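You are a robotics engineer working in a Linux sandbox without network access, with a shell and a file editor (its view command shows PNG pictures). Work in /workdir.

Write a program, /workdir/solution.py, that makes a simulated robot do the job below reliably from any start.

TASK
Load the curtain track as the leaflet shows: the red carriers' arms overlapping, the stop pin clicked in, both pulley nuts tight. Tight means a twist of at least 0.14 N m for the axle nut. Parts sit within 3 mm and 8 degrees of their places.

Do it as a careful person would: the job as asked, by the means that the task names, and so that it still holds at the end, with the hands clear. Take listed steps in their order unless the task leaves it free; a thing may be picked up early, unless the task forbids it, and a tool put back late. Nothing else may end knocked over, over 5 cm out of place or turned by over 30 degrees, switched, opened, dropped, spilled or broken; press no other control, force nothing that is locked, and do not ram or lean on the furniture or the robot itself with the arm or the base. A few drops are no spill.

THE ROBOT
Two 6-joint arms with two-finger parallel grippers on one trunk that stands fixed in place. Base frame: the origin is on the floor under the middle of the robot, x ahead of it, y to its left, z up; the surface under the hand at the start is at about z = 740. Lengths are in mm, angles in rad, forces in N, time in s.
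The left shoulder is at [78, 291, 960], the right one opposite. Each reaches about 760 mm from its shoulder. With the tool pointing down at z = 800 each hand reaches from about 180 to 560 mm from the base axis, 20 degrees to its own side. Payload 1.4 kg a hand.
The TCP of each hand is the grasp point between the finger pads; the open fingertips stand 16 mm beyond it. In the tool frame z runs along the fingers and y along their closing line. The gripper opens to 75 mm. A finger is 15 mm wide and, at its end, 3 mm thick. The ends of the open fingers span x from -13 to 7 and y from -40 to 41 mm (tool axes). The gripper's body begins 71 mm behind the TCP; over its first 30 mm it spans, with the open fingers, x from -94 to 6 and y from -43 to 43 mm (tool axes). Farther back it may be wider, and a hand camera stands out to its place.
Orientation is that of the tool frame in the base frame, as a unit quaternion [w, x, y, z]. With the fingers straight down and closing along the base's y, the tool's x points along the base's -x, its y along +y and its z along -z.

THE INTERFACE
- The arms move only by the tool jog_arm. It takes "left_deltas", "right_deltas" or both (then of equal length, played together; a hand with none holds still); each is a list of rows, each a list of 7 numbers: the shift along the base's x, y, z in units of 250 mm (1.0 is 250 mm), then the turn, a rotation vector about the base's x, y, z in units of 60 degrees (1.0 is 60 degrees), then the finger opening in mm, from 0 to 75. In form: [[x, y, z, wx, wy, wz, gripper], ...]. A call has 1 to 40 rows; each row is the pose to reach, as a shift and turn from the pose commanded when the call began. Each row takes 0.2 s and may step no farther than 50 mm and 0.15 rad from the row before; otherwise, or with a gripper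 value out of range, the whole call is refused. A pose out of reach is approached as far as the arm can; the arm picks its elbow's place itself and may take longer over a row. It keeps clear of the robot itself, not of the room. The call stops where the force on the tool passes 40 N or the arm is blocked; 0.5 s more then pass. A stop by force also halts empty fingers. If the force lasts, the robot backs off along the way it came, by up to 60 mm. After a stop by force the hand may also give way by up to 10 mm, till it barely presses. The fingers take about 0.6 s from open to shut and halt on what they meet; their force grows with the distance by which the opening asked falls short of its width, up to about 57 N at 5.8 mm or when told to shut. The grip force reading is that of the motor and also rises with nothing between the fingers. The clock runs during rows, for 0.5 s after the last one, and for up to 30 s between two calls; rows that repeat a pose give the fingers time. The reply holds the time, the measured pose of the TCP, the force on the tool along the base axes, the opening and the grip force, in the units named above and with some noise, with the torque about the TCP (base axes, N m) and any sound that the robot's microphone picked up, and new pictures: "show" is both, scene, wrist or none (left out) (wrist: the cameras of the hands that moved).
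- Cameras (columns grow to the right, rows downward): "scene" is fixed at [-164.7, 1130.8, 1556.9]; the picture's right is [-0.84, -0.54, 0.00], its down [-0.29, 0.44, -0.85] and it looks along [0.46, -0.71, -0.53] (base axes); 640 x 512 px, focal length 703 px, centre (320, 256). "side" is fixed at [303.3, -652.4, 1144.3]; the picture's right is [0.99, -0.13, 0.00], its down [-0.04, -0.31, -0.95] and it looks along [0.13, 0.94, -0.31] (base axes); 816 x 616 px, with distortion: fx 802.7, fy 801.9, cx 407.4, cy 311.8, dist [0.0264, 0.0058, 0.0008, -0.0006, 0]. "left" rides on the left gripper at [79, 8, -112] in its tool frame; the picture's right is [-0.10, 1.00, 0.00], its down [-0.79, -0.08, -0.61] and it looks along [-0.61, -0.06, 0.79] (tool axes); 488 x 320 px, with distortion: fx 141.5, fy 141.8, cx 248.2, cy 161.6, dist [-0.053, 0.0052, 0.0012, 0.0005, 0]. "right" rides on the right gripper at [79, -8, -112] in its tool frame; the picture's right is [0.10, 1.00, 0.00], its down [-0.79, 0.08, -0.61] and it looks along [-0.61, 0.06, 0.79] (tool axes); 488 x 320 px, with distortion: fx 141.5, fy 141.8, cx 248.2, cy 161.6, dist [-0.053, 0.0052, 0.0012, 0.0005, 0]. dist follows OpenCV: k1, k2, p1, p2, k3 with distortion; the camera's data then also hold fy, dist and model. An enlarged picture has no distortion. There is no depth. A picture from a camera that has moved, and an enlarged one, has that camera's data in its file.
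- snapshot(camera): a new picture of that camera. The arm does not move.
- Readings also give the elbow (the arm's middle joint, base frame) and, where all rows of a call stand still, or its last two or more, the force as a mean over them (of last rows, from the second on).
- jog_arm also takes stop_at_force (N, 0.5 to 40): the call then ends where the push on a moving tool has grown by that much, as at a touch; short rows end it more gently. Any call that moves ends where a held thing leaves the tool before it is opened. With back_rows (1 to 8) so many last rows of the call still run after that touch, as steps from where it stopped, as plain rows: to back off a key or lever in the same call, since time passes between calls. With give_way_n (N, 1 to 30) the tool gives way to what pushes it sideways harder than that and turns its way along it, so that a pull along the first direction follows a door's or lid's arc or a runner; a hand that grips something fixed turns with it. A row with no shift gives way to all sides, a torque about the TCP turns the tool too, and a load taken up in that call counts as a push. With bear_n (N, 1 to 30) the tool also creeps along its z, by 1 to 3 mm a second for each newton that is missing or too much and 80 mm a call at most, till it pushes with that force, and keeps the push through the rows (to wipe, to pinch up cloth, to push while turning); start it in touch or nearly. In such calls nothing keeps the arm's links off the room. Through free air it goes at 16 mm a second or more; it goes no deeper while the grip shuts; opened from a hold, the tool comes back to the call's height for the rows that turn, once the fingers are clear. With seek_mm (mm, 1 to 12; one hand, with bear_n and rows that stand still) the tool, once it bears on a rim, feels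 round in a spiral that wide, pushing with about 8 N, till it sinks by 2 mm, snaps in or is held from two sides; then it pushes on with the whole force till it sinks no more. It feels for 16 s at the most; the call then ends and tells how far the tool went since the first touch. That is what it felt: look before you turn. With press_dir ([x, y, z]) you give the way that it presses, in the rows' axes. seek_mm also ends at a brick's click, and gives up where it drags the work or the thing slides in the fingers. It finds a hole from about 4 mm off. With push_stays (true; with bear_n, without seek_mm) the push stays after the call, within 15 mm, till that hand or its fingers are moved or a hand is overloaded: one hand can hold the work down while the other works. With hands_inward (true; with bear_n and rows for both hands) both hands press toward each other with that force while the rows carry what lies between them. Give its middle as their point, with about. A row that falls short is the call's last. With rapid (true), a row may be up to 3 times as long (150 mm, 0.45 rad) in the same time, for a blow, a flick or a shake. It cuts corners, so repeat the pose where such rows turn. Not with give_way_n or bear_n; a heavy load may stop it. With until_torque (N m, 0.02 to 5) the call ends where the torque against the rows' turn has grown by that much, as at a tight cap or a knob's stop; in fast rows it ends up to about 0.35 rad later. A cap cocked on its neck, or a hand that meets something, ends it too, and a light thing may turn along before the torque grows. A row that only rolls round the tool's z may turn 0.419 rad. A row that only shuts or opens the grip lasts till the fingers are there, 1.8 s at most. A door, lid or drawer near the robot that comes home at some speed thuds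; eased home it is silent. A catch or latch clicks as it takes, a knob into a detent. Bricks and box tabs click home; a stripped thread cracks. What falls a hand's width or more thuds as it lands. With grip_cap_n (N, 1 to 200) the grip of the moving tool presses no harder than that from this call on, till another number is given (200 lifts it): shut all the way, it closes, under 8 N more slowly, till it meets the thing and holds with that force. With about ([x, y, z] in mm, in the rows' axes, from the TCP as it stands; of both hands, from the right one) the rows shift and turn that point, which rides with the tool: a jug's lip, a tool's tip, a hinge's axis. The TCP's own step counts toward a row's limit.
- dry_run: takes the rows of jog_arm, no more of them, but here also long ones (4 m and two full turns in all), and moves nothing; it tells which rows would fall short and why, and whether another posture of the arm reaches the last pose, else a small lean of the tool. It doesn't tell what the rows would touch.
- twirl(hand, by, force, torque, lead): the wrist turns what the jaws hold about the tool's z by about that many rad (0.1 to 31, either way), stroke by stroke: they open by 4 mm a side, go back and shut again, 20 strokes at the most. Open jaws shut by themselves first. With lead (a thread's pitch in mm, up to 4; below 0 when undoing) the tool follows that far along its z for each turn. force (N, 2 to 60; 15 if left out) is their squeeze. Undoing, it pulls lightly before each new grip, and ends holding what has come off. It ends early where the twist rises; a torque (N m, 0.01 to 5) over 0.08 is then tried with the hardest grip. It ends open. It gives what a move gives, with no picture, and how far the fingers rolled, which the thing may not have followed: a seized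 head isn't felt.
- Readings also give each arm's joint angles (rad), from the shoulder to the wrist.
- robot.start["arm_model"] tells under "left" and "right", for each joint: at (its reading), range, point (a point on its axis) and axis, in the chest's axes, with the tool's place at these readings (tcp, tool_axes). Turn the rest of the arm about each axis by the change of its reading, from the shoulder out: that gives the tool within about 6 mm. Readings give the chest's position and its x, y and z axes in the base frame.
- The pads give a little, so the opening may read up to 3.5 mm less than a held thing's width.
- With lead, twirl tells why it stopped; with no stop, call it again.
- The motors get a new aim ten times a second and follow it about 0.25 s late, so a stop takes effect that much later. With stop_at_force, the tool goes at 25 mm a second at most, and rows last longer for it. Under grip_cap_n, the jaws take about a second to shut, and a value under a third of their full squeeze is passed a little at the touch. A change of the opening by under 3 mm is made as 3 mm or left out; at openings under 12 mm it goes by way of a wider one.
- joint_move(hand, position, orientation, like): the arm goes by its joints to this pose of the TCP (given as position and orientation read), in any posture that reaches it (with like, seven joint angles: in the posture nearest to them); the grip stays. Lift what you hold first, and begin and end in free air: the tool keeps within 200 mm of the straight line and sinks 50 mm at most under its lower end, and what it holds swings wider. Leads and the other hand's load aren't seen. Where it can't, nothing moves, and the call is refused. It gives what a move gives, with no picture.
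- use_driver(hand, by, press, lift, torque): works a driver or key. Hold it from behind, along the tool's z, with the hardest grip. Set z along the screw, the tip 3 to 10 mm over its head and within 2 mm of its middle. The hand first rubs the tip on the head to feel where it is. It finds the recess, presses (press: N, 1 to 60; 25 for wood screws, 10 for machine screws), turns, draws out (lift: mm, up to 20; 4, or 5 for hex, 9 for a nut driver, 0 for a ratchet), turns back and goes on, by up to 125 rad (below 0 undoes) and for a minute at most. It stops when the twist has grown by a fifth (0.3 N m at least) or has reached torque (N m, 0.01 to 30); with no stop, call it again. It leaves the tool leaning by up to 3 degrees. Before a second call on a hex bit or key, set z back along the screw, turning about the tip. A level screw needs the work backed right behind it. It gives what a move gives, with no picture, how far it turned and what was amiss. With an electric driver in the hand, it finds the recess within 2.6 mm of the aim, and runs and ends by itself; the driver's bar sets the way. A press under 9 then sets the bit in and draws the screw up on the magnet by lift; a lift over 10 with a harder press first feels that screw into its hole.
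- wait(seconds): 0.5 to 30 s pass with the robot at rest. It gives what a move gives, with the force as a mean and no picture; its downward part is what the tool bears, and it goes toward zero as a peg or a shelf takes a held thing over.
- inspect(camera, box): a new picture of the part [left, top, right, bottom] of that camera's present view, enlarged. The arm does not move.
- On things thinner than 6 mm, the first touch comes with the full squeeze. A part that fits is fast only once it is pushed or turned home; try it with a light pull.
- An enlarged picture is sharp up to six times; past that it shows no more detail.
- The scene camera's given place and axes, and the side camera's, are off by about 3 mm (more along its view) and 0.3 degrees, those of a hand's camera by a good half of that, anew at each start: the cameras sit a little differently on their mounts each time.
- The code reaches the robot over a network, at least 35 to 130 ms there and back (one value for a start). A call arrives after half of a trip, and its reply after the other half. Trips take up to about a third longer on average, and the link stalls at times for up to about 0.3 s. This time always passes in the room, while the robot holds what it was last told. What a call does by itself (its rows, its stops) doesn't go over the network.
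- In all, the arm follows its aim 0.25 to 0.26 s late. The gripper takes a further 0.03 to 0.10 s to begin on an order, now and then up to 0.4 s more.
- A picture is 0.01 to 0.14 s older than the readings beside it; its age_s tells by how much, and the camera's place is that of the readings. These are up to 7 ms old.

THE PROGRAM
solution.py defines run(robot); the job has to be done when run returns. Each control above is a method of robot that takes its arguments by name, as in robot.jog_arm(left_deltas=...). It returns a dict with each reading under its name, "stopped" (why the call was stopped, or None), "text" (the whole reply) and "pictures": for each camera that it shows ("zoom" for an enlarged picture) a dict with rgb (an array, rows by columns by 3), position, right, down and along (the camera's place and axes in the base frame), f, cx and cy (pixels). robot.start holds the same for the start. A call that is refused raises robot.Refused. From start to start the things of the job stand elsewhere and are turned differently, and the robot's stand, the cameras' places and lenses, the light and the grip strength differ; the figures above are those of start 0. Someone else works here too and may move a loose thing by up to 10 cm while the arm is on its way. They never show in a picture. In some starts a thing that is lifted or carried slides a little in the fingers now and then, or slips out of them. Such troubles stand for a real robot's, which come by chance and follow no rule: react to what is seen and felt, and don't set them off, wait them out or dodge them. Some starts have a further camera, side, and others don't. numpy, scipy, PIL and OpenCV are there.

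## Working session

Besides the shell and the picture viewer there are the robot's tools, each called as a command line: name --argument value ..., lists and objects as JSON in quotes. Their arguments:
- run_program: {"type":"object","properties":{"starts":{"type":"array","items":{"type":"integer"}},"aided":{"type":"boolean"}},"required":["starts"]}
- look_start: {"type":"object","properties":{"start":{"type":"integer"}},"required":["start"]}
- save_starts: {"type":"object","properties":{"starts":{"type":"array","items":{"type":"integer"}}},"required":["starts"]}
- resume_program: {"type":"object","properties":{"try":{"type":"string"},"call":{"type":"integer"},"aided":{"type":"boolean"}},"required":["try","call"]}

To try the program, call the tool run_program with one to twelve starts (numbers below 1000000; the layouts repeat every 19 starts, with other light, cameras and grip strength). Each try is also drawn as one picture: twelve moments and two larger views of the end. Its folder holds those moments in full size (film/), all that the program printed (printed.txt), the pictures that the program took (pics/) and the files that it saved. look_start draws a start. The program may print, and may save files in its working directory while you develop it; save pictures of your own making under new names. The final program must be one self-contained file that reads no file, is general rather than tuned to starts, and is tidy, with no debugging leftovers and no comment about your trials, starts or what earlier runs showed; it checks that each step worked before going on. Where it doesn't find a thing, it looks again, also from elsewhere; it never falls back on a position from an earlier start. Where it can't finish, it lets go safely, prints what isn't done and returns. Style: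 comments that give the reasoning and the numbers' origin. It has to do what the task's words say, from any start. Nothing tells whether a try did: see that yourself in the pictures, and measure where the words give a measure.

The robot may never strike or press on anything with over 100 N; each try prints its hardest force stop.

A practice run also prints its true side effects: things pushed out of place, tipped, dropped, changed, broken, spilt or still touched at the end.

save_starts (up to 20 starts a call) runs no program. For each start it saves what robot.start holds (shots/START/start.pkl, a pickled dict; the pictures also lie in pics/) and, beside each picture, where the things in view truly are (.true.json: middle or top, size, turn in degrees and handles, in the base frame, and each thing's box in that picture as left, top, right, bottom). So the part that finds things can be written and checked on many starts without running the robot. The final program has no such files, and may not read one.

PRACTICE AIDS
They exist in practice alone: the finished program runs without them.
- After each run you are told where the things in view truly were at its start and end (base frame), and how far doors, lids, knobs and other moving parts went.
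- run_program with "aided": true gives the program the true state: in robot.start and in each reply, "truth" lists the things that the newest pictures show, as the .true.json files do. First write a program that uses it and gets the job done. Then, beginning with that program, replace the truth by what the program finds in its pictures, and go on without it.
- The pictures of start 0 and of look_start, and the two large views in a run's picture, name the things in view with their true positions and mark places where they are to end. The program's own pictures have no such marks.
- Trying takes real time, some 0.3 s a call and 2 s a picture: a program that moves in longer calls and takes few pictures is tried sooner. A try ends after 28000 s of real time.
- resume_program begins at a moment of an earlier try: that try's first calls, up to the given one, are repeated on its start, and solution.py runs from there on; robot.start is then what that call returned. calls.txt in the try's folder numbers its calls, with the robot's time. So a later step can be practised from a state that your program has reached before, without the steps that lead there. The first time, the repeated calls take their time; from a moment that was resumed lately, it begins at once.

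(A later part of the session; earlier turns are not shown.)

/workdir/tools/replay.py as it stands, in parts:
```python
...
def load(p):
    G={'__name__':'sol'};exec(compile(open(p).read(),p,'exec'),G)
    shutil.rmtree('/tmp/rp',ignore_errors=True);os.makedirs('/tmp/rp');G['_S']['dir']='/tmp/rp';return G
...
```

```bash
cd /workdir && cat src/50_bench.py src/60_handling.py
```

```text
# ---------------------------------------------------------------------------------------------
# The bench: what is believed to stand where
# ---------------------------------------------------------------------------------------------

class Kind:
    """A sort of part: how many the kit has, and where, how wide and from which headings it is gripped."""

    def __init__(self, name, shape, count, grip_z, width, headings):
        self.name, self.shape, self.count = name, shape, count
        self.grip_z, self.width, self.headings = grip_z, width, headings

    def grip(self, heading, lean, forward=0.0):
        """The hand's pose in the part's axes. The part is taken 6 mm from the fingers' ends."""
        return upright(0, 0, self.grip_z, heading * DEG) @ pose((forward, 0, 0)) @ tool(0, lean * DEG) @ pose((-1, 0, -9))


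ANY_HEADING = range(-180, 180, 15)
PINS = Kind("stop pin", PIN, 1, PIN_LENGTH - 3, 2 * PIN_HEAD_RADIUS, ANY_HEADING)
CARRIERS = Kind("carrier", CARRIER, 2, EYE_Z - 1.5, 2 * EYE_RADIUS, (0, 180))
PULLEYS = Kind("pulley", PULLEY, 2, DISC_HEIGHT - 1.5, 2 * PULLEY_RADIUS, ANY_HEADING)
GLIDERS = Kind("glider", GLIDER, 8, EYE_Z - 1.5, 2 * EYE_RADIUS, (0, 180))
NUTS = Kind("nut", NUT, 2, DISC_HEIGHT - 3.5, 2 * NUT_RADIUS, ANY_HEADING)
RUNNERS, DISCS = (GLIDERS, CARRIERS), (PULLEYS, NUTS)

# How far a part may be from where it is believed: shifts and turns along the table's axes.
ON_TABLE = (6, 6, 0.2, 0.003, 0.003, 0.2)
IN_CHANNEL = (0.7, 6, 0.2, 0.003, 0.003, 0.03)
ON_AXIS = (0.7, 0.7, 4, 0.02, 0.02, 0.001)


class Part:
    def __init__(self, kind, T):
        self.kind, self.shape, self.T = kind, kind.shape, T
        self.place = None    # once it is in or on the track: how far along it belongs
        self.holder = None   # the arm that holds it
        self.in_hand = None  # its pose in that hand's axes

    @property
    def pose(self):
        return self.holder.hand @ self.in_hand if self.holder else self.T


class Bench:
    FIXED = np.diag(np.array([0.05, 0.05, 0.05, 1e-4, 1e-4, 1e-4]) ** 2)

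    def __init__(self, robot):
        self.robot = robot
        self.left, self.right = self.arms = Arm(robot, "left"), Arm(robot, "right")
        self.track = None
        self.parts = []
        self.blocks = []  # the pin's block, once it is found

    def on_track(self, x, y, z, yaw=0.0):
        return self.track @ upright(x, y, z, yaw)

    def place_of(self, part):
        return apply(inv(self.track), part.pose[:3, 3])

    def bodies(self, but=()):
        return [(TRACK, self.track), *self.blocks] + [(p.shape, p.pose) for p in self.parts if p not in but]

    def hands(self):
        return [(hand_shape(round(arm.opening)), arm.hand) for arm in self.arms]

    def find_track(self):
        """Finds the track, lying across in front of the robot, with a fixed camera."""
        poses = [upright(x, y, TABLE_Z, yaw) for x, y, yaw in grid((500, 600), (-50, 50, 150), steps(12, 2) * DEG)]
        for camera in [c for c in ("scene", "side") if c in self.robot.start["pictures"]] * 2:
            view = View(self.robot.snapshot(camera=camera)["pictures"][camera])
            reach = 70 * view.focal[0] / np.linalg.norm(view.eye - (550, 200, TABLE_Z))
            fits = []
            for T in search(view, TRACK, poses, reach, 1.5, keep=6):
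                ray = apply(T, (0, CHANNEL_LENGTH / 2, LIP_Z)) - view.eye
                T = shifted(T, ray * (TABLE_Z - T[2, 3]) / ray[2])
                fits.append(Fit([view], TRACK, T, [20, 20, 0.1, 0.002, 0.002, 0.05], scales=(2, 1.5, 1, 0.7)))
            fit = max(fits, key=lambda f: f.support)
            note("track", camera, fit.T[:2, 3], yaw_of(fit.T), fit.support)  # DEV
            if fit.support > 0.58:
                self.track = upright(*fit.T[:2, 3], TABLE_Z, yaw_of(fit.T))
                return
        raise Failure("the track is not to be seen")

    def measure_mount(self, arm):
        """The camera sits a little off on the hand; the fingers in its picture tell by how much."""
        shape = hand_shape(round(arm.opening))
        view = arm.picture(apply(arm.hand, grid((-20, 7), (-50, 50), (-28, 14))))
        fit = locate([view], shape, [arm.hand], [1.7, 1.7, 1.7, 0.003, 0.003, 0.003], reach=6)
        note("mount", arm.side, to_six(inv(arm.hand) @ fit.T), fit.support, fit=fit)  # DEV
        if fit.support > 0.6:
            arm.mount = inv(fit.T) @ view.T
        return fit.support > 0.6

    def sight_track(self, arm, views, wide=False):
        """Corrects the arm's calibration by where the track shows in these views from its camera."""
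        calibration, others = arm.calibration, self.bodies()[1:] + self.hands()
        G = calibration.slopes(arm.q, arm.drag, self.track)
        doubt = G @ calibration.covariance @ G.T + self.FIXED
        guesses, camera = [self.track], views[0].T
        if wide:  # the hand may be up to some 8 degrees from its reading
            guesses += [camera @ pose((0, 0, z), (0, pan * DEG, roll * DEG)) @ inv(camera) @ self.track
                        for z, pan, roll in grid(steps(9, 9), steps(3, 3), steps(8, 2))]
        rough = locate(views[:1], TRACK, guesses, doubt, 60 if wide else 9, others, tries=8 if wide else 2)
        fit = Fit(views, TRACK, self.track, doubt, others, (6, 3, 2, 1.3, 0.9), rough.T)
        note("sight", arm.side, to_six(inv(arm.hand) @ self.track @ inv(fit.T) @ arm.hand) * [1, 1, 1, 57, 57, 57], fit.support, fit.count, fit=fit)  # DEV
        if fit.support < (0.58 if wide else 0.53) or fit.count < 80:  # true fits reach 0.6 to 0.9
            return False
        calibration.learn(arm.q, arm.drag, self.track, self.FIXED, fit)
        for view in views:
            view.T = arm.hand @ arm.mount
        return True

    def close_up(self, arm, part, margin):
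        """An enlarged view of a part and so many mm round it, with the calibration brought up to date."""
        low, high = part.shape.low - margin, part.shape.high + margin
        whole, view = arm.picture(), arm.picture(apply(part.pose, grid(*zip(low, high))), margin=0)
        if len(Outline(whole, TRACK, self.track, self.hands())) > 100 and not self.sight_track(arm, [whole, view]):
            arm.calibration.distrust()
            self.sight_track(arm, [whole, view], wide=True)
        return view

    def sight_part(self, arm, part, doubt, reach):
        """Measures a part from close by; False if it does not stand within reach of where it was."""
        view, calibration = self.close_up(arm, part, reach + 5), arm.calibration
        own = np.kron(np.eye(2), part.T[:3, :3].T) * doubt
        own = own @ own.T
        G = calibration.slopes(arm.q, arm.drag, part.T)
        fit = locate([view], part.shape, [part.T], G @ calibration.covariance @ G.T + own, reach,
                     self.bodies(but=[part]) + self.hands())
        note("part", to_six(inv(part.T) @ fit.T) * [1, 1, 1, 57, 57, 57], fit.support, fit.count, fit=fit)  # DEV
        if fit.support > 0.5:
            part.T = calibration.learn(arm.q, arm.drag, part.T, own, fit)
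        return fit.support > 0.5

    def fit_held(self, part, view, swing):
        """Looks for a part in the fingers, where it may have swung by up to so many degrees."""
        pinch = pose((0, 0, part.kind.grip_z))
        pinch[:3, :3] = part.in_hand[:3, :3].T
        turns = sorted(grid(steps(swing / 2, 12), steps(swing, 12), [0]) * DEG, key=np.linalg.norm)
        guesses = [part.pose @ pinch @ pose(turn=turn) @ inv(pinch) for turn in turns]
        doubt = (1 + swing / 4) * np.array([1, 1, 1, 0.03, 0.03, 0.03])
        fit = locate([view], part.shape, guesses, doubt, 6 + swing / 8, self.bodies(but=[part]) + self.hands(),
                     tries=2 + swing // 8)
        note("held", to_six(inv(part.pose) @ fit.T) * [1, 1, 1, 57, 57, 57], fit.support, fit.count, fit=fit)  # DEV
        return fit

    def look(self, part):
        """Measures a held part against the track and the hand; gives its place in the track's axes."""
        view, best, score = self.close_up(part.holder, part, 15), None, 0.4
        for swing in (0, 12, 60):
            fit = self.fit_held(part, view, swing)
            luck = 0.012 * np.sqrt(swing)  # a wider search finds more edges by chance
            if fit.support - luck > score:
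                best, score = fit, fit.support - luck
            if score > 0.55:
                break
        if not best:
            raise Failure(f"the {part.kind.name} is not to be seen in the fingers")
        part.in_hand = inv(part.holder.hand) @ best.T
        note("AT", self.place_of(part), part.pose[:2, 2] * 57, wrap(yaw_of(part.pose), np.pi) * 57)  # DEV
        return self.place_of(part)


# ---------------------------------------------------------------------------------------------
# Finding, taking and carrying the loose parts
# ---------------------------------------------------------------------------------------------

def above(T, height):
    return shifted(T, (0, 0, height))


Grip = namedtuple("Grip", "merit T gap room")


class Handling(Bench):
    HOVER = 35.0     # the hand stops this far over a part to look at it
    GAP = 16.0       # the fingers open by this much more than the part is wide
    ROOM = 6.0       # a gap that plain moves are sure to keep
    HOLD = 20.0      # N; ample for parts of a few grams

    def __init__(self, robot):
        super().__init__(robot)
        self.surveys = 0

    def held_by(self, arm):
        return next((part for part in self.parts if part.holder is arm), None)

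    def travel(self, arm, goal, opening=None):
        """Goes up, across and down to a pose, higher than any part that may stand on the table."""
        part = self.held_by(arm)
        movers = [(hand_shape(round(max(arm.opening, opening or 0)), True), np.eye(4))]
        movers += [(part.shape, part.in_hand)] if part else []
        bodies = self.bodies(but=[part])

        def raised(T, height):
            lowest = min(apply(T @ U, shape.skeleton)[:, 2].min() for shape, U in movers)
            return arm.nearest(above(T, max(0, TABLE_Z + height - lowest)))

        for height in GLIDER.high[2] + np.array([14, 34, 14 + FLOOR_Z, 90]):
            A, B = raised(arm.hand, height), raised(goal, height)
            way = arm.way(A, B)
            passes = [between(*leg, share) for leg in zip([A, *way], way) for share in np.linspace(0, 1, 24 // len(way))]
            if all(clearance(shape, T @ U, bodies) > 10 for T in passes for shape, U in movers):
                break
        if A[2, 3] > arm.hand[2, 3] + 3:
            arm.move(A, speed=100)
        arm.move(*way, goal, opening=opening)

    def rest(self, arm):
        """A pose up and aside, out of the other hand's way."""
        return pose((300, 380 if arm is self.left else -380, 980)) @ tool(0, 0)

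    def park(self, arm):
        if np.linalg.norm((arm.hand - self.rest(arm))[:3, 3]) > 40:
            self.travel(arm, self.rest(arm))

    def make_room(self, arm):
        self.park(self.right if arm is self.left else self.left)

    def survey(self):
        """Looks the table over for the parts that are not accounted for, each time from other places."""
        aside = (0, -30, 30, -15, 15)[self.surveys % 5]
        self.surveys += 1
        spots = apply(self.track, grid(np.arange(-260, 60, 4), np.arange(-300, 620, 4), [0]))
        charts = []
        for arm, stations in ((self.right, ((-160, 200, 0), (-110, 140, 120))),
                              (self.left, ((260, 210, 0), (90, 200, 0), (220, 150, -110), (440, 200, 0)))):
            self.make_room(arm)
            for y, z, heading in stations:
                choices = [self.on_track(x, y + aside, z) @ tool(heading * DEG, 0)
                           for x in range(-30 if heading else -130, -300, -15)]
                self.travel(arm, next(T for T in choices if arm.joints_for(T) is not None), opening=75)
                if not arm.calibrated:
                    self.measure_mount(arm)
                ahead = upright(*(arm.hand @ arm.mount)[:2, 3], TABLE_Z, heading * DEG)
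                views = [arm.picture(), arm.picture(apply(ahead, grid((-20, 270), (-170, 170), (0, 40))), 0)]
                if self.sight_track(arm, views, wide=not arm.calibrated):
                    arm.calibrated = True
                if arm.calibrated:
                    charts.append(Chart(views[1], spots, self.bodies(), self.hands()))
        for kind, yaws in ((PINS, [0]), (CARRIERS, steps(180, 15)), (PULLEYS, [0]), (GLIDERS, steps(90, 15)), (NUTS, [0])):
            missing = kind.count - sum(part.kind is kind for part in self.parts)
            height = PIN_IN_BLOCK_Z if kind is PINS else 0
            for T in spot(kind.shape, missing, charts, spots + (0, 0, height), np.array(yaws) * DEG):
                self.parts.append(Part(kind, T))
                if kind is PINS:
                    self.blocks = [(PIN_BLOCK, upright(*T[:2, 3], TABLE_Z, yaw_of(self.track)))]
                    for chart in charts:
                        chart.blank(self.blocks[0])

    def reaches(self, arm, hand, way_out=(0, 0, 0)):
        free = shifted(hand, way_out)
        return all(arm.joints_for(T, spare=spare) is not None for T, spare in ((hand, 1), (above(free, 75), 0.6)))

    def room_for_hand(self, part, hand, gap):
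        """How near a hand that comes down to a part passes to other things, up to ROOM."""
        shape, bodies = hand_shape(round(part.kind.width + gap), True), self.bodies(but=[part])
        return min(clearance(shape, above(hand, height), bodies, self.ROOM) for height in (0, 10, 20, self.HOVER))

    def grips_for(self, arm, part, headings, leans, least_room):
        """The grips by which an arm can take a part, best first.

        Where room is short the fingers open less, and sit a little askew or off the part's middle.
        """
        outward = part.T[:2, 3] - arm.chain.points[0, :2]
        natural = (np.arctan2(outward[1], outward[0]) - yaw_of(part.T)) / DEG
        way_out, grips = self.way_out(part), []
        for heading, lean, skew in grid(headings, leans, (0, -12, 12) if part.kind in RUNNERS else [0]):
            if not self.reaches(arm, part.T @ part.kind.grip(heading + skew, lean), way_out):
                continue
            for gap, forward in grid((self.GAP, 9), (0, -3, 3, -6, 6)):
                T = part.kind.grip(heading + skew, lean, forward)
                room = self.room_for_hand(part, part.T @ T, gap)
                fuss = (abs(wrap(heading - natural, 360)) / 50 + abs(lean - leans[0]) / 20 + abs(skew) / 10
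                        + abs(forward) / 6 + (self.GAP - gap) / 10)
                if room > least_room:
                    grips.append(Grip(room - fuss, T, gap, room))
                if room >= self.ROOM:
                    break
        return sorted(grips, key=lambda grip: -grip.merit)

    def way_out(self, part):
        """How far to draw a part along the table before it can be lifted: it may reach under the track."""
        bodies = self.bodies(but=[part])

        def merit(by):
            drawn = min(clearance(part.shape, shifted(part.T, share * by), bodies, 1.5) for share in (0.3, 0.6))
            lifted = min(clearance(part.shape, above(shifted(part.T, by), h), bodies[:1], 6) for h in range(0, 60, 8))
            return 2 * drawn + lifted - 0.03 * np.linalg.norm(by)

        if clearance(part.shape, part.T, bodies[:1], 40) >= 40:
            return np.zeros(3)
        return max([np.zeros(3), *(by for length in (8, 16, 28, 45) for by in circle(length, 0, corners=8))], key=merit)

    def confirm(self, arm, part, reach):
        """Measures a loose part anew. One that has been moved is forgotten, and so will be searched for."""
        if not self.sight_part(arm, part, ON_TABLE, reach):
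            self.parts.remove(part)
            raise Failure(f"a {part.kind.name} is no longer where it was")

    def take(self, part, arm, grip):
        """Picks a part up, looking twice on the way whether it is still there."""
        note("TAKE", arm.side, part.kind.name, part.T[:3, 3], yaw_of(part.T) / DEG, grip.merit, grip.gap, grip.room)  # DEV
        self.make_room(arm)
        self.travel(arm, above(part.T @ grip.T, self.HOVER), opening=part.kind.width + grip.gap)
        self.confirm(arm, part, reach=14)
        arm.move(above(part.T @ grip.T, 28), speed=60)
        if grip.room < self.ROOM or grip.gap < self.GAP:
            arm.aim(above(part.T @ grip.T, 28), (1, 1, 4))
        arm.move(part.T @ grip.T, speed=50)
        self.confirm(arm, part, reach=6)
        way_out = self.way_out(part)
        arm.aim(part.T @ grip.T, (1.5, 2, 1.5), tries=4)
        self.grasp(arm, part)
        free = shifted(arm.hand, way_out)
        if way_out.any():
            arm.move(free, speed=30)
            arm.aim(free, (2, 2, 4), tries=3)
        arm.move(above(free, 70), speed=80)

    def pinch(self, arm, part, force):
        arm.fingers(0, force)
        if not -4 < arm.opening - part.kind.width < 1.5:  # the pads give by up to 3.5 mm
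            raise Failure(f"the fingers missed the {part.kind.name}")

    def grasp(self, arm, part):
        self.pinch(arm, part, self.HOLD)
        part.holder, part.in_hand = arm, inv(arm.hand) @ part.T
        part.in_hand[1, 3] -= apply(part.in_hand, (0, 0, part.kind.grip_z))[1]

    def release(self, part, T, gap):
        """Lets go of a part that rests at T and rises from it."""
        arm = part.holder
        part.holder, part.T = None, T
        arm.fingers(part.kind.width + gap)
        arm.move(above(arm.hand, self.HOVER), speed=60)

    def free_places(self, part, headings):
        """Upright poses for a part before the track, well clear of all else; the handiest come first."""
        if part.kind is PINS:  # it stands only in its block
            return [above(self.blocks[0][1], PIN_IN_BLOCK_Z) @ upright(0, 0, 0, h * DEG) for h in headings]
        bodies = self.bodies(but=[part])
        spots = sorted(grid(np.arange(-180, -70, 25), np.arange(-60, 480, 25)),
                       key=lambda xy: np.linalg.norm(xy - self.place_of(part)[:2]))
        turns = (0, 20, -20, 45, -45, 90, -90) if part.kind in RUNNERS else [0]
        places = (self.on_track(*xy, 0, (turn - heading) * DEG) for turn in turns for xy in spots for heading in headings)
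        return (T for T in places if clearance(part.shape, T, bodies, 20) >= 20)

    def place_for(self, arm, part, grip, headings):
        """The handiest free place at which an arm can set a part down with this grip, if there is one."""
        return next((T for T in self.free_places(part, headings) if self.reaches(arm, T @ grip)
                     and self.room_for_hand(part, T @ grip, self.GAP) >= self.ROOM), None)

    def set_down(self, part, headings):
        arm = part.holder
        T = self.place_for(arm, part, inv(part.in_hand), headings)
        if T is None:
            raise Failure(f"there is no place to set the {part.kind.name} down")
        note("SET DOWN", T[:3, 3], yaw_of(T) / DEG)  # DEV
        self.travel(arm, above(T, 20) @ inv(part.in_hand))
        self.sight_track(arm, [arm.picture()])
        arm.aim(above(T, 20) @ inv(part.in_hand), (1, 1, 3), part.in_hand[:3, 3], tries=4)
        arm.move(above(T, -3) @ inv(part.in_hand), speed=30)
        self.release(part, upright(*part.pose[:2, 3], T[2, 3], yaw_of(part.pose)), self.GAP)

    def drag(self, part):
        """Draws a pulley or nut out of a corner, by a corner of the shut fingertips in its bore."""
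        arm, bodies, fingers = self.left, self.bodies(but=[part]), hand_shape(0, True)

        def hook(heading):
            return pose(apply(part.T, (0, 0, DISC_HEIGHT - 4))) @ tool(heading * DEG, 42 * DEG) @ pose((-6, 0, -14))

        def merit(heading, by):
            shifts = [share * by for share in (0, 0.3, 0.6, 1)]
            return (3 * min(clearance(fingers, shifted(hook(heading), shift), bodies, self.ROOM) for shift in shifts)
                    + 5 * min(clearance(part.shape, shifted(part.T, shift), bodies, 1) for shift in shifts[1:])
                    + min(clearance(part.shape, above(shifted(part.T, by), h), bodies, 20) for h in (0, FLOOR_Z - 7)))

        ways = [(h, by) for h in steps(60, 15) for by in circle(30, 0, corners=12) if self.reaches(arm, hook(h), by)]
        if not ways:
            raise Failure(f"the {part.kind.name} is out of reach")
        heading, by = max(ways, key=lambda way: merit(*way))
        note("DRAG", heading, by, merit(heading, by))  # DEV
        self.make_room(arm)
        self.travel(arm, above(hook(heading), 2 * self.HOVER), opening=0)
        arm.move(above(hook(heading), 20), speed=60)
        self.confirm(arm, part, reach=14)
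        arm.move(above(hook(heading), 8), speed=30)
        arm.aim(above(hook(heading), 8), (1.2, 1.2, 3))
        arm.move(hook(heading), speed=20)
        arm.move(shifted(hook(heading), by), speed=20, down=2)
        part.T = shifted(part.T, (arm.hand - hook(heading))[:3, 3] * (1, 1, 0))
        arm.move(above(arm.hand, self.HOVER), speed=60)
        self.confirm(arm, part, reach=25)

    def choose_grip(self, arm, part, headings, leans):
        """A grip with which this arm can fit the part; else one by which either can move it nearer."""
        for grip in self.grips_for(arm, part, headings, leans, least_room=2):
            return arm, grip
        for helper in sorted(self.arms, key=lambda a: np.linalg.norm(a.chain.points[0] - part.T[:3, 3])):
            for grip in self.grips_for(helper, part, part.kind.headings, (25, 20, 30, 10, 40, 0, 50), least_room=-1):
                if self.place_for(helper, part, grip.T, headings) is not None:
                    return helper, grip
        if part.kind not in DISCS:
            raise Failure(f"no hand can take the {part.kind.name} where it is")
        return None

    def choose_part(self, kind, headings):
        """A loose part that faces the right way if one does; those beside the track's far end go first."""
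        if sum(part.kind is kind for part in self.parts) < kind.count:
            self.survey()
        loose = [part for part in self.parts if part.kind is kind and part.place is None]
        if not loose:
            raise Failure(f"no {kind.name} is to be seen")
        return min(loose, key=lambda p: (max(np.cos(yaw_of(p.T) + h * DEG) for h in headings) < 0, -p.T[1, 3]))

    def fetch(self, arm, kind, headings, leans):
        """Gets a loose part of this kind into the hand, with one of the grips that fitting it needs."""
        part = self.held_by(self.left) or self.held_by(self.right) or self.choose_part(kind, headings)
        for _ in range(4):
            if not part.holder:
                choice = self.choose_grip(arm, part, headings, leans)
                if not choice:
                    self.drag(part)
                    continue
                self.take(part, *choice)
            self.look(part)
            off = min(np.linalg.norm(turn_of(part.in_hand @ kind.grip(heading, leans[0]))) for heading in headings)
            lean = np.arctan2(-part.in_hand[0, 2], -part.in_hand[2, 2]) / DEG
            if part.holder is arm and off < 20 * DEG and abs(lean - leans[0]) < 7:
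                return part
            self.set_down(part, headings)
        raise Failure(f"the {kind.name} cannot be gripped as it has to be")
```

```bash
cd /workdir && cat src/70_job.py src/90_run.py; cat tools/harness.py
```

```text
# ---------------------------------------------------------------------------------------------
# The steps of the leaflet
# ---------------------------------------------------------------------------------------------

class Assembly(Handling):
    LEAN, PIN_LEAN = 38, 50  # degrees; the arms do not reach the track with less
    EYE_GAP = 6.5       # so open, a finger stands midway between two eyes
    RUNNER_GAP = 0.7    # between the runners, measured on the leaflet's view from above
    PITCH = 1.25        # M8
    TWIST = 0.25        # N m: the 0.14 asked for, plus the up to 0.11 that a loose nut reads from joint friction

    def holding(self, part, x, y, z, heading=0.0, pitch=0.0):
        """The hand's pose that has its part upright at this place on the track, the hand so headed."""
        closing = part.in_hand[1, :2]  # the fingers' closing line in the part's axes
        own = np.arctan2(-closing[0], closing[1])
        if part.kind in RUNNERS:
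            own = np.pi * round(own / np.pi)
        return self.on_track(x, y, z) @ pose(turn=(pitch, 0, 0)) @ upright(0, 0, 0, heading * DEG - own) @ inv(part.in_hand)

    def line_up(self, part, x, y, z, heading, tolerance):
        """Brings a held part to a place close by, in the air or in light touch, till the camera shows it there."""
        arm = part.holder
        arm.move(self.holding(part, x, y, z, heading), speed=30)
        for _ in range(3):
            arm.aim(self.holding(part, x, y, z, heading), (0.8 * tolerance, 0.8 * tolerance, 3), part.in_hand[:3, 3])
            if abs(self.look(part)[:2] - (x, y)).max() < tolerance:
                break

    def carry(self, part, x, y, z, heading, tolerance):
        """Carries a held part to just above a place on the track."""
        self.travel(part.holder, self.holding(part, x, y, z + 15, heading))
        self.look(part)
        self.line_up(part, x, y, z + 5, heading, tolerance)

    def fitted(self, kind, place):
        return next((part for part in self.parts if part.kind is kind and part.place == place), None)

    def over(self, part, heading, lean, height):
        """The hand's pose for a part that is in or on the track, so far above where it would grip."""
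        return self.on_track(*self.place_of(part) + (0, 0, height)) @ part.kind.grip(heading, lean)

    def examine(self, arm, part, heading, lean, gap):
        """Measures a part that is in or on the track, from above it; gives its place."""
        self.make_room(arm)
        self.travel(arm, self.over(part, heading, lean, self.HOVER), opening=part.kind.width + gap)
        believed, (doubt, axis) = part.T, (IN_CHANNEL, 1) if part.kind in RUNNERS else (ON_AXIS, 2)
        for slid in (0, -7, 7, -14, 14):
            part.T = shifted(believed, slid * self.track[:3, axis])
            if self.sight_part(arm, part, doubt, 6):
                return self.place_of(part)
        part.T = believed
        if part.kind not in RUNNERS:  # it must have fallen off, and so will be searched for
            self.parts.remove(part)
        raise Failure(f"the {part.kind.name} is not to be seen on the track")

    def take_again(self, arm, part, heading, lean, gap):
        self.examine(arm, part, heading, lean, gap)
        arm.aim(self.over(part, heading, lean, 28), (1.5, 0.8, 4))
        arm.move(self.over(part, heading, lean, 0), speed=30)
        self.grasp(arm, part)
        self.look(part)

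    # Gliders and carriers

    def load_runner(self, kind, headings, place):
        """Stands a glider or carrier on the ledge and slides it down the channel to its place."""
        arm, part = self.left, self.fitted(kind, place)
        if not part:
            part = self.fetch(arm, kind, headings, self.LEAN + np.array([0, -4, 4]))
            start = -part.shape.high[1] - 5
            self.carry(part, 0, start, FLOOR_Z, 0, tolerance=2)
            self.line_up(part, 0, start, FLOOR_Z - 1.5, 0, tolerance=1.4)
            arm.move(self.holding(part, 0, start + 22, FLOOR_Z - 2), speed=20)
            if self.look(part)[1] < start + 11:
                arm.move(self.holding(part, 0, start, FLOOR_Z), speed=30)
                raise Failure(f"the {kind.name} caught on the track's mouth")
            part.place = place
        if part.holder:
            self.slide(part)
        self.check_runner(part)

    def slide(self, part):
        """Slides a held runner along the channel and leaves it at its place.

        Pushed by its tall eye, the foot tips and wedges under the lips; so it is held half way up its
        play of 1.5 mm and tilted a little the other way. Short moves keep a jam harmless.
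        """
        arm = part.holder

        def riding(y, way):
            return self.holding(part, 0, y, FLOOR_Z + 1.3, pitch=way * 0.4 / (part.shape.high[1] - 3))

        y = self.place_of(part)[1]
        for count in range(24):
            way, rest = np.sign(part.place - y), abs(part.place - y)
            if rest < 0.9:
                break
            goal = y + way * min(40 if y > 15 else 20, rest)
            if rest > 5:
                arm.move(riding(goal, way), speed=50 if rest > 40 else 30)
            else:
                arm.aim(shifted(arm.hand, (goal - y) * self.track[:3, 1]), (3, 0.6, 3), part.in_hand[:3, 3])
            y = self.place_of(part)[1]
            jammed = abs(goal - y) > 10
            if jammed:
                note("JAM")  # DEV
                arm.move(riding(self.look(part)[1] - 5 * way, way), speed=30)
            if jammed or rest < 80 or count % 2:
                y = self.look(part)[1]
        self.release(part, self.on_track(0, y, FLOOR_Z, yaw_of(inv(self.track) @ part.pose)), self.EYE_GAP)

    def check_runner(self, part):
        """Measures where a runner stands in the channel, and takes it again if it is not well within 3 mm."""
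        for limit in (1.5, 1.5, 2.2):
            y = self.examine(self.left, part, 0, self.LEAN, self.EYE_GAP)[1]
            note("FINAL", part.place, self.place_of(part) - (0, part.place, 0))  # DEV
            if abs(y - part.place) < limit:
                return
            self.take_again(self.left, part, 0, self.LEAN, self.EYE_GAP)
            self.slide(part)
        raise Failure(f"the {part.kind.name} does not stay at its place")

    def check_runners(self):
        for part in sorted((part for part in self.parts if part.kind in RUNNERS), key=lambda p: -p.place):
            if part.holder:
                self.slide(part)
            self.check_runner(part)

    # The stop pin

    def pin_heading(self):
        """The fingers have to close across the track, as the pin's head all but touches the last glider."""
        home = self.on_track(0, PIN_HOLE_Y, PIN_HOME_Z)
        return next((h for h in (70, 65, 60, 55) if self.reaches(self.right, home @ PINS.grip(h, self.PIN_LEAN))), 50)

    def insert_pin(self, heading):
        """Lowers the pin through the slot, a little short of its hole so as to pass the last glider's eye."""
        arm, short = self.right, PIN_HOLE_Y - 3
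        part = self.fetch(arm, PINS, ANY_HEADING, [self.PIN_LEAN])
        self.carry(part, 0, short - 3, LIP_Z, heading, tolerance=1.2)
        self.line_up(part, 0, short, LIP_Z - 2, heading, tolerance=1.2)
        arm.move(self.holding(part, 0, short, FLOOR_Z + 7, heading), speed=25)
        if self.look(part)[2] > LIP_Z - 5:
            raise Failure("the pin did not pass the slot")
        part.place = PIN_HOLE_Y
        return part

    def press_pin(self, part, heading):
        """Bears down on the pin, harder each time, till its catch gives way and it jumps home by 7 mm."""
        arm, y = part.holder, PIN_HOLE_Y - 0.5  # under load the hand creeps ahead
        arm.fingers(0, 200)
        z = min(self.place_of(part)[2], FLOOR_Z + 4)  # from here down the catch resists
        for _ in range(3):
            self.line_up(part, 0, y, z, heading, tolerance=1.2)
            arm.move(self.holding(part, 0, y, z - 3, heading), speed=20)
            if abs(self.look(part)[:2] - (0, y)).max() < 1.7:
                break
        unloaded = copy.deepcopy(arm.calibration)
        try:
            for force in range(4, 36, 4):  # the catch takes up to about 25 N; calls stop at 40
                arm.move(self.holding(part, 0, y, self.place_of(part)[2] - 1, heading), speed=20, down=force)
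                if self.look(part)[2] < PIN_HOME_Z + 1.5 and ("snap" in arm.heard or force > 25):
                    break
            z = self.place_of(part)[2]
        finally:
            arm.calibration = unloaded  # what it has learned meanwhile is how the links bend
        arm.move(self.holding(part, 0, y, z, heading), speed=20)
        self.release(part, self.on_track(0, PIN_HOLE_Y, z), gap=10)

    def fit_pin(self):
        arm, heading = self.right, self.pin_heading()
        part = self.fitted(PINS, PIN_HOLE_Y) or self.insert_pin(heading)
        if not part.holder:
            self.take_again(arm, part, heading, self.PIN_LEAN, gap=10)
        self.press_pin(part, heading)
        if self.examine(arm, part, heading, self.PIN_LEAN, gap=10)[2] > PIN_HOME_Z + 0.8:
            raise Failure("the pin has not clicked in")
        note("PIN", self.place_of(part))  # DEV

    # Pulleys and nuts

    def headings_at(self, kind, y, z):
        """The first and the last heading from which the left hand can hold a part on this axle."""
        good = [h for h in range(-50, 60, 5)
                if self.left.joints_for(self.on_track(AXLE_X, y, z) @ kind.grip(h, self.LEAN), spare=1.5) is not None]
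        if not good:
            raise Failure("the axle is out of reach")
        return max(good), min(good)

    def fit_pulley(self, y):
        """Lowers a pulley over the thin stud, centres it anew, and lowers it over the axle's shoulder."""
        arm, part, heading = self.left, self.fitted(PULLEYS, y), np.mean(self.headings_at(PULLEYS, y, FLOOR_Z))
        if not part:
            part = self.fetch(arm, PULLEYS, ANY_HEADING, [self.LEAN])
            self.carry(part, AXLE_X, y, STUD_TOP_Z, heading, tolerance=1.5)
        elif not part.holder:
            self.take_again(arm, part, heading, self.LEAN, gap=12)
        self.line_up(part, AXLE_X, y, SHOULDER_Z - 1, heading, tolerance=1.0)
        if self.place_of(part)[2] > STUD_TOP_Z - 3:
            raise Failure("the pulley did not go over the stud")
        part.place = y
        arm.move(self.holding(part, AXLE_X, y, FLOOR_Z, heading), speed=25)
        self.release(part, self.on_track(AXLE_X, y, FLOOR_Z), gap=12)
        if self.examine(arm, part, heading, self.LEAN, gap=12)[2] > FLOOR_Z + 2:
            raise Failure("the pulley is not down on its axle")
        note("PULLEY", self.place_of(part))  # DEV

    def start_nut(self, y):
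        """Centres a nut on its stud's tip, where it drops on by 4 mm, and turns it under a light push."""
        arm = self.left
        part = self.fetch(arm, NUTS, ANY_HEADING, [self.LEAN])
        first, last = self.headings_at(NUTS, y, STUD_TOP_Z)
        middle = (first + last) / 2
        self.carry(part, AXLE_X, y, STUD_TOP_Z + 1, middle, tolerance=1.0)
        for _ in range(4):
            self.line_up(part, AXLE_X, y, STUD_TOP_Z - 2.5, middle, tolerance=1.2)
            if abs(self.place_of(part)[:2] - (AXLE_X, y)).max() < 1.2:
                break
            self.line_up(part, AXLE_X, y, STUD_TOP_Z + 6, middle, tolerance=1.0)
        arm.move(self.holding(part, AXLE_X, y, STUD_TOP_Z - 4, middle - 20), speed=60, down=4)
        z = self.look(part)[2]
        if z > STUD_TOP_Z - 3:
            raise Failure("the nut did not catch its thread")
        part.holder, part.place, part.T = None, y, self.on_track(AXLE_X, y, z)
        arm.fingers(NUTS.width + 12)
        return part

    def stroke(self, part, first, last):
        """Grips a nut anew and turns it from one heading to another; True if that has made it tight."""
        arm = self.left

        def grip():  # deeper than on the table, as long as the pulley leaves room for the fingertips
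            return self.over(part, first, self.LEAN, np.clip(SHOULDER_Z - self.place_of(part)[2], -2, 0))

        arm.move(grip())
        if not self.sight_part(arm, part, ON_AXIS, 6):
            raise Failure("the nut is not between the fingers")
        arm.aim(grip(), (1.8, 2, 1.5), tries=5)
        self.pinch(arm, part, 40)
        # Near its seat the nut is turned in steps of 6 degrees, and the twist is read after each.
        seating = self.place_of(part)[2] < SHOULDER_Z + self.PITCH / 2
        axle, start, twists = self.on_track(AXLE_X, part.place, 0), arm.hand, []
        for angle in np.linspace(0, last - first, 2 + seating * (first - last) // 6)[1:]:
            arm.move(axle @ upright(0, 0, 0, angle * DEG) @ inv(axle) @ start, down=2)
            twists.append(arm.torque[2])
            tight = sum(twist > self.TWIST for twist in twists) == 2
            if tight:
                break
        note("STROKE", np.array(twists) * 100, self.place_of(part)[2])  # DEV
        arm.fingers(NUTS.width + 12)
        return tight

    def fit_nut(self, y):
        """Runs a nut down stroke by stroke; the hand has to lean here, so its wrist alone cannot turn it."""
        part = self.fitted(NUTS, y) or self.start_nut(y)
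        first, last = self.headings_at(NUTS, y, SHOULDER_Z)
        for heading in (last, first):  # this also calibrates the arm at both ends of the stroke
            self.examine(self.left, part, heading, self.LEAN, gap=12)
        turns = 1.5 * (STUD_TOP_Z - SHOULDER_Z) / self.PITCH
        if not any(self.stroke(part, first, last) for _ in range(int(turns * 360 / (first - last)))):
            raise Failure("the nut does not come tight")

    def plan(self):
        """The leaflet's steps, each as what it is called, a method and its arguments."""
        todo, edge = [], CHANNEL_LENGTH
        # The second carrier goes in turned round, so that the two arms point at each other and overlap.
        train = [(GLIDERS, (0, 180))] * 4 + [(CARRIERS, (0,)), (CARRIERS, (180,))] + [(GLIDERS, (0, 180))] * 4
        for number, (kind, headings) in enumerate(train, 1):
            half = kind.shape.high[1]
            edge -= self.RUNNER_GAP + 2 * half
            todo.append((f"runner {number} (a {kind.name})", self.load_runner, kind, headings, edge + half))
        todo += [("stop pin", self.fit_pin), ("runners' places behind the pin", self.check_runners)]
        todo += [(f"pulley {number}", self.fit_pulley, y) for number, y in enumerate(AXLE_YS, 1)]
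        todo += [(f"axle nut {number}", self.fit_nut, y) for number, y in enumerate(AXLE_YS, 1)]
        return [("finding the track", self.begin), *todo, ("last check of the runners' places", self.check_runners)]

    def begin(self):
        for arm in self.arms:
            arm.move(self.rest(arm))
        self.find_track()

    def attempt(self, what, step, *arguments):
        """Tries a step several times; each one goes on from wherever the part then is."""
        note("STEP", what)  # DEV
        for _ in range(5):
            try:
                self.check_hands()
                step(*arguments)
                return True
            except (Failure, self.robot.Refused) as trouble:
                print(f"{what}: {trouble}")
                note("FAILURE", trouble)  # DEV
        return False

    def check_hands(self):
        """Forgets a part that has left the fingers, and opens fingers that were shut in vain."""
        for arm in self.arms:
            arm.synchronise()
            part = self.held_by(arm)
            if part:
                arm.fingers(0, self.HOLD)
                if arm.opening < 3:
                    self.parts.remove(part)
            if not self.held_by(arm) and arm.asked_opening == 0:
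                arm.fingers(min(75, arm.opening + 8))

    def leave(self, arm):
        """Sets down what a hand still holds and takes the hand away."""
        part = self.held_by(arm)
        if part and part.place is None:
            self.set_down(part, part.kind.headings)
        elif part:
            self.release(part, part.pose, self.EYE_GAP)
        if self.track is not None:
            self.park(arm)


def run(robot):
    job = Assembly(robot)
    todo = job.plan()
    try:
        while todo and job.attempt(*todo[0]):
            todo.pop(0)
    finally:
        for arm in job.arms:
            job.attempt(f"clearing the {arm.side} hand", job.leave, arm)
        print("Not done: " + ", ".join(step[0] for step in todo) if todo else "The curtain track is loaded.")


# ---- development harness ----
import os, pickle, time, traceback
_S = dict(n=0, t=0.0, log=[], k=0, t0=time.time(), dir='.')
def _fmt(a):
    if isinstance(a, (float, np.floating)): return '%.2f' % a
    if isinstance(a, np.ndarray) and a.ndim == 1: return '[' + ' '.join('%.1f' % x for x in a) + ']'
    return str(a)
def note(*a, fit=None, view=None):
    name = ''
    if fit is not None or view is not None:
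        os.makedirs(_S['dir'] + '/fits', exist_ok=True); ims = []
        for o in getattr(fit, 'outlines', []):
            im = o.view.rgb.astype(np.uint8).copy(); w = o.misses(fit.T, 1)[1]
            for p, ww in zip(o.view.project(apply(fit.T, o.points)), w):
                cv2.circle(im, tuple(int(x) for x in np.round(p * 16)), 8, (255, 0, 255) if ww > .3 else (0, 255, 255), -1, cv2.LINE_AA, 4)
            ims.append(im)
        if view is not None: ims.append(view.rgb.astype(np.uint8))
        if ims:
            _S['k'] += 1; name = '#%d' % _S['k']
            h = max(i.shape[0] for i in ims)
            cv2.imwrite('%s/fits/%d.jpg' % (_S['dir'], _S['k']), np.hstack([np.pad(i, ((0, h - i.shape[0]), (0, 0), (0, 0)))[::-1 if i.shape[0] < 400 else 1, ::-1 if i.shape[0] < 400 else 1] for i in ims])[..., ::-1])
    with open(_S['dir'] + '/dev.txt', 'a') as f: print('%d %.0fs' % (_S['n'], _S['t']), *map(_fmt, a), name, file=f)
class _Robot:
    def __init__(s, r): s.__dict__.update(r=r, start=r.start, Refused=r.Refused)
    def __getattr__(s, n):
        if n.startswith('__'): raise AttributeError(n)
        def call(**k):
            _freeze(); _S['n'] += 1
            try: r = getattr(s.r, n)(**k)
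            except s.Refused as e:
                _S['log'].append((n, k, str(e))); note('REFUSED', n, e); raise
            _S['t'] = r.get('time', _S['t']); _S['last'] = r
            _S['log'].append((n, k, {**r, 'pictures': {c: {**p, 'rgb': None} for c, p in r.get('pictures', {}).items()}}))
            extra = [l for l in r['text'].splitlines() if not l.startswith(('time', 'left_', 'right_', 'chest', 'left joints', 'right joints'))]
            if n in ('jog_arm', 'joint_move') and extra and k.get('show') is None: note('TEXT', ' | '.join(extra)[:400])
            return r
        return call
_SHAPES = {k: v for k, v in globals().items() if isinstance(v, (Shape, Kind))}
import io
def _freeze():
    class P(pickle.Pickler):
        def persistent_id(s, o):
            if isinstance(o, _Robot): return 'robot'
            if isinstance(o, type) and globals().get(o.__name__) is o and o.__module__ == Shape.__module__: return o.__name__
            if isinstance(o, (Shape, Kind)): return next(k for k, v in _SHAPES.items() if v is o)
            if isinstance(o, np.ndarray) and o.size > 20000: return 'DEG'
    if 'job' in _S:
        f = io.BytesIO(); P(f).dump(_S['job']); _S.setdefault('states', {})[_S['n']] = f.getvalue()
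def restore(run, n, robot):
    class U(pickle.Unpickler):
        def persistent_load(s, k): return robot if k == 'robot' else globals()[k]
    _S['job'] = U(io.BytesIO(pickle.load(open('/workdir/runs/%s/states.pkl' % run, 'rb'))[n])).load(); _S['n'] = n
    return _S['job']
_init = Bench.__init__
def _init2(s, *a): _init(s, *a); _S['job'] = s
Bench.__init__ = _init2
_run = run
def run(robot):
    cv2.setNumThreads(1)
    _S['log'].append(('start', {}, robot.start))
    try: _run(_Robot(robot))
    except Exception:
        note(traceback.format_exc()); print(traceback.format_exc()[-200:])
    finally:
        note('END real %.0f cpu %.0f' % (time.time() - _S['t0'], time.process_time()))
        if _S['dir'] == '.': pickle.dump(_S['log'], open('log.pkl', 'wb')); pickle.dump(_S.get('moves'), open('moves.pkl', 'wb')); _freeze(); pickle.dump(_S.get('states'), open('states.pkl', 'wb'))
for _n in ('tighten_nut',):
    if not hasattr(Assembly, _n): setattr(Assembly, _n, None)
```

```bash
cd /workdir && ls runs | tail -40 | tr '\n' ' ' && ls runs/029_start89 && cat > /tmp/slips.py <<'E'
import pickle,glob,numpy as np
for d in sorted(glob.glob('/workdir/runs/02[4-9]_*')):
    try: L=pickle.load(open(d+'/log.pkl','rb'))
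    except Exception as e: continue
    held={}; ng=0
    for i,(n,k,r) in enumerate(L):
        if not isinstance(r,dict) or 'left_opening' not in r: continue
        for s in('left','right'):
            dl=k.get(s+'_deltas')
            if dl is not None:
                if dl[-1][6]>0: held.pop(s,None)
                elif s not in held and r[s+'_opening']>10 and 'grip_cap_n' in k:
                    ng+=1; held[s]=dict(t=r['time'],p=np.array(r[s+'_position']),w=r[s+'_opening'],lt=r['time'],lp=np.array(r[s+'_position']),ng=ng)
            if s in held:
                h=held[s]
                if r[s+'_opening']<h['w']-5:
                    print(d[-11:],'call',i,n,s,'grasp#',h['ng'],'w %.1f->%.1f'%(h['w'],r[s+'_opening']),'t %.1f..%.1f'%(h['lt']-h['t'],r['time']-h['t']),h['p'].round(),h['lp'].round(),np.round(r[s+'_position']),r.get('stopped'),r.get('heard'))
                    held.pop(s)
                else: h['lt']=r['time'];h['lp']=np.array(r[s+'_position'])
E
python /tmp/slips.py; cat tools/fake.py tools/dev.py
```

```text
020_start47 021_start45 022_start45 023_start45 024_start45 025_start40 025_start42 025_start49 025_start50 025_start51 025_start55 026_start40 026_start42 026_start49 026_start50 026_start51 026_start55 027_start55 028_start57 028_start58 028_start60 028_start62 028_start63 028_start65 028_start66 028_start67 028_start71 028_start72 028_start73 028_start75 029_start58 029_start72 029_start75 029_start78 029_start80 029_start83 029_start87 029_start88 029_start89 029_start93 calls.txt
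dev.txt
film
film.png
fits
log.pkl
moves.pkl
pics
printed.txt
solution.py
states.pkl
026_start49 call 782 jog_arm left grasp# 15 w 25.0->0.0 t 0.0..2.9 [495. 554. 761.] [495. 554. 761.] [495. 553. 828.] stopped in row 6 (left hand): the held thing left the tool; the commanded pose is now the measured one None
026_start55 call 1111 jog_arm left grasp# 40 w 24.8->0.0 t 0.0..3.3 [632. 419. 815.] [632. 419. 815.] [636. 416. 817.] stopped in row 13 (left hand): the held thing left the tool; the commanded pose is now the measured one None
026_start55 call 1115 jog_arm left grasp# 41 w 24.8->0.0 t 0.0..2.5 [631. 419. 817.] [631. 419. 817.] [638. 420. 819.] stopped in row 9 (left hand): the held thing left the tool; the commanded pose is now the measured one None
026_start55 call 1119 jog_arm left grasp# 42 w 24.8->0.0 t 0.0..2.2 [632. 419. 818.] [632. 419. 818.] [639. 421. 819.] stopped in row 8 (left hand): the held thing left the tool; the commanded pose is now the measured one None
026_start55 call 1123 jog_arm left grasp# 43 w 24.8->0.0 t 0.0..3.8 [631. 418. 816.] [631. 418. 816.] [640. 415. 820.] stopped in row 13 (left hand): the held thing left the tool; the commanded pose is now the measured one None
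028_start60 call 735 jog_arm left grasp# 13 w 44.9->4.1 t 5.8..9.0 [564. 442. 758.] [568. 446. 869.] [601. 244. 869.] stopped in row 7 (left hand): the held thing left the tool; the commanded pose is now the measured one None
028_start63 call 753 jog_arm left grasp# 12 w 45.4->33.8 t 0.0..1.9 [434. 518. 761.] [434. 518. 761.] [435. 520. 834.] stopped in row 6 (left hand): the held thing left the tool; the commanded pose is now the measured one None
028_start72 call 535 jog_arm left grasp# 9 w 19.0->0.0 t 0.0..2.2 [546. -66. 808.] [546. -66. 808.] [546. -65. 876.] stopped in row 6 (left hand): the held thing left the tool; the commanded pose is now the measured one None
029_start78 call 994 jog_arm left grasp# 36 w 25.1->13.3 t 0.0..1.6 [379. 398. 764.] [379. 398. 764.] [382. 398. 820.] stopped in row 5 (left hand): the held thing left the tool; the commanded pose is now the measured one None
029_start80 call 855 jog_arm left grasp# 14 w 44.8->15.9 t 1.8..8.0 [599. 438. 752.] [598. 440. 822.] [505. 422. 820.] stopped in row 16 (left hand): the held thing left the tool; the commanded pose is now the measured one None
029_start80 call 890 jog_arm left grasp# 15 w 44.8->35.9 t 0.0..1.8 [512. 427. 748.] [512. 427. 748.] [515. 428. 821.] stopped in row 6 (left hand): the held thing left the tool; the commanded pose is now the measured one None
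029_start89 call 117 jog_arm left grasp# 2 w 19.1->0.0 t 1.9..5.5 [377. 158. 798.] [379. 158. 870.] [572.  18. 860.] stopped in row 10 (left hand): the held thing left the tool; the commanded pose is now the measured one thud
029_start93 call 340 jog_arm left grasp# 4 w 19.1->6.7 t 1.8..4.9 [398. 110. 787.] [400. 110. 857.] [567.  80. 856.] stopped in row 7 (left hand): the held thing left the tool; the commanded pose is now the measured one None
"""a kinematic stand-in for the robot with perfect sight: catches slips of the pen, reach and planning trouble
fake.py layout [seed]  (seed scatters the parts by up to 10 cm)"""
import sys;sys.path.insert(0,'/workdir/tools')
import dev,time,traceback
from dev import *
Rot=Rotation
class F:
    class Refused(Exception): pass
    def __init__(s,n):
        s.start=pickle.load(open(f'/workdir/shots/{n}/start.pkl','rb'));s.A={h:Arm(s,h) for h in('left','right')};s.r=dict(s.start,pictures={},text='click',stopped=None);s.t=0;s.n=0;s.worst=[]
    def joint_move(s,**k): return dict(s.r)
    def wait(s,**k): return dict(s.r)
    def jog_arm(s,**k):
        s.n+=1
        for h,a in s.A.items():
            rows=k.get(h+'_deltas')
            if rows is None: continue
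            P=a.command;s.t+=.6+.2*len(rows);b=s.job;held=b.held_by(getattr(b,h))
            for r in rows:
                T=pose(turn=np.array(r[3:6])*np.pi/3)@a.command;T[:3,3]=a.command[:3,3]+250*np.array(r[:3])
                assert np.linalg.norm(T[:3,3]-P[:3,3])<50 and np.linalg.norm(turn_of(inv(P)@T))<.15,(T[:3,3]-P[:3,3],turn_of(inv(P)@T));P=T
                a.q,ok=a.chain.solve(T,a.q);assert ok
                op=r[6]
                near=[p for p in b.parts if np.linalg.norm(apply(T@p.in_hand if p.holder else p.T,(0,0,p.kind.grip_z))-apply(T,(1,0,9)))<8]
                if near: op=max(op,near[0].kind.width-.8)
                if CHECK:
                    c=clearance(hand_shape(round(op),True),T,b.bodies(but=near),4)
                    if held and held.place is None: c=min(c,clearance(held.shape,T@held.in_hand,b.bodies(but=[held])[1:],4))
                    if c<2: s.worst.append((s.what,round(float(c),1)))
            a.command=T;x=Rot.from_matrix(T[:3,:3]).as_quat()
            s.r.update({h+'_position':T[:3,3].tolist(),h+'_orientation':[x[3],*x[:3]],h+'_joint angles':np.insert(a.q,2,0).tolist(),h+'_opening':op,h+'_wrist_torque':[0,0,.4]})
        return dict(s.r)
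    def snapshot(s,camera): return dict(text='',pictures={camera:s.start['pictures'][camera]})
    def inspect(s,camera,box): return dict(text='',pictures={'zoom':s.start['pictures'][camera]})
CHECK=os.environ.get('CHECK')
Arm.FRICTION=Arm.FRICTION*0;Arm.bearing=lambda s,q,d:0*q
for n in('sight_track','sight_part','measure_mount'): setattr(Bench,n,lambda *a,**k:True)
Bench.look=lambda s,p:s.place_of(p)
def _sp(s,arm,p,d,r):
    if p.kind is NUTS and p.place: p.T=above(p.T,-1)
    if p.kind is PINS and p.place: p.T=s.on_track(0,PIN_HOLE_Y,PIN_HOME_Z)
    return True
Bench.sight_part=_sp
Bench.find_track=lambda s:None
Handling.survey=lambda s,*a:None
_po=Handling.set_down
def po(s,part,*a): print('   pass_on',part.kind.name,part.T[:2,3],round(yaw_of(part.T)/DEG),end=' ');_po(s,part,*a);print('->',part.T[:2,3])
Handling.set_down=po
_dr=Handling.drag
def dr(s,part): print('   drag',part.T[:2,3],end=' ');_dr(s,part);print('->',part.T[:2,3])
Handling.drag=dr
def go(n,change=None):
    r=F(n);b=r.job=Assembly(r);b0=bench(n);b.track,b.parts=b0.track,b0.parts;t=time.time()
    if change: change(b)
    todo=b.plan();r.what=''
    while todo:
        r.what=todo[0][0]
        if not b.attempt(*todo[0]): break
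        todo.pop(0)
    for a in b.arms: b.leave(a)
    print(n,'left:',[x[0] for x in todo[:1]],'sim %.0f calls %d cpu %.0f'%(r.t,r.n,time.time()-t),{k:min(v for a,v in r.worst if a==k) for k,_ in r.worst},flush=True)
if __name__=='__main__':
    for n in (map(int,sys.argv[1:]) if sys.argv[1:] else range(19)): go(n)
import glob,json,pickle,sys,os
_src=''.join(open(f).read() for f in sorted(glob.glob('/workdir/src/[0-8]*.py')))
open('/tmp/lib_%d.py'%os.getpid(),'w').write(_src)
exec(compile(_src,'/tmp/lib_%d.py'%os.getpid(),'exec'))
from PIL import Image
np.set_printoptions(precision=2,suppress=True,linewidth=200)
def loadpic(f):
    c=json.load(open(f[:-4]+'.json'));c['rgb']=np.array(Image.open(f).convert('RGB'));return View(c)
def draw(view,bodies,others=(),k=2,col=(255,0,255)):
    im=cv2.resize(view.rgb.astype(np.uint8),None,fx=k,fy=k,interpolation=cv2.INTER_CUBIC)
    for i,(s,T) in enumerate(bodies):
        o=Outline(view,s,T,list(others)+[b for j,b in enumerate(bodies) if j!=i],spacing=7/k)
        for p in o.pixels: cv2.circle(im,tuple(int(x) for x in np.round(((p+.5)*k-.5)*16)),14,col,-1,cv2.LINE_AA,4)
    return im
def sheet(ims,cols,out='/workdir/pics/m.png',labels=None):
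    h=max(i.shape[0] for i in ims);w=max(i.shape[1] for i in ims)
    W=np.zeros((h*((len(ims)+cols-1)//cols),w*cols,3),np.uint8)
    for k,i in enumerate(ims):
        i=np.ascontiguousarray(i).astype(np.uint8)
        if labels: cv2.putText(i,str(labels[k]),(3,14),0,0.45,(0,0,0),3);cv2.putText(i,str(labels[k]),(3,14),0,0.45,(255,255,0),1)
        W[k//cols*h:k//cols*h+i.shape[0],k%cols*w:k%cols*w+i.shape[1]]=i
    Image.fromarray(W).save(out)
def truth(s):
    T={}
    for f in glob.glob(f'/workdir/shots/{s%19}/pics/*.true.json'):
        for t in json.load(open(f))['things']: T[(t['name'],tuple(t['centre']))]=t
    return list(T.values())
def note(*a,**k): pass
KIND={'curtain glider':GLIDER,'master carrier':CARRIER,'cord pulley':PULLEY,'axle nut':NUT,'stop pin':PIN}
def world(s,track=None):
    B=[];D=np.eye(4) if track is None else track@inv(upright(577,95.5 if s%19==17 else 45.5,740))
    for t in truth(s):
        T=upright(*t['centre'][:2],t['foot_top_z'][0],(t['yaw']+90)*DEG)
        if 'carrier' in t['name']: T=T@pose((0,12,0))
        if t['name'] in KIND: B.append((KIND[t['name']],D@T))
    return B
def survey(d):
    track,out=pickle.load(open(d+'/survey.pkl','rb'));R=[]
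    for vs,hs in out:
        V=[]
        for x in vs:
            v=View.__new__(View);v.__dict__.update(x);v.rgb=v.rgb.astype(np.float32);v.hands=[(hand_shape(75),h) for h in hs];V.append(v)
        R.append(V)
    return track,R
class _R:
    def __init__(s,n): s.start=pickle.load(open(f'/workdir/shots/{n}/start.pkl','rb'))
def bench(n):
    b=Assembly(_R(n));b.track=upright(577,95.5 if n==17 else 45.5,740);b.parts=[Part(next(k for k in (PINS,CARRIERS,PULLEYS,GLIDERS,NUTS) if k.shape is s),T) for s,T in world(n)];return b
```

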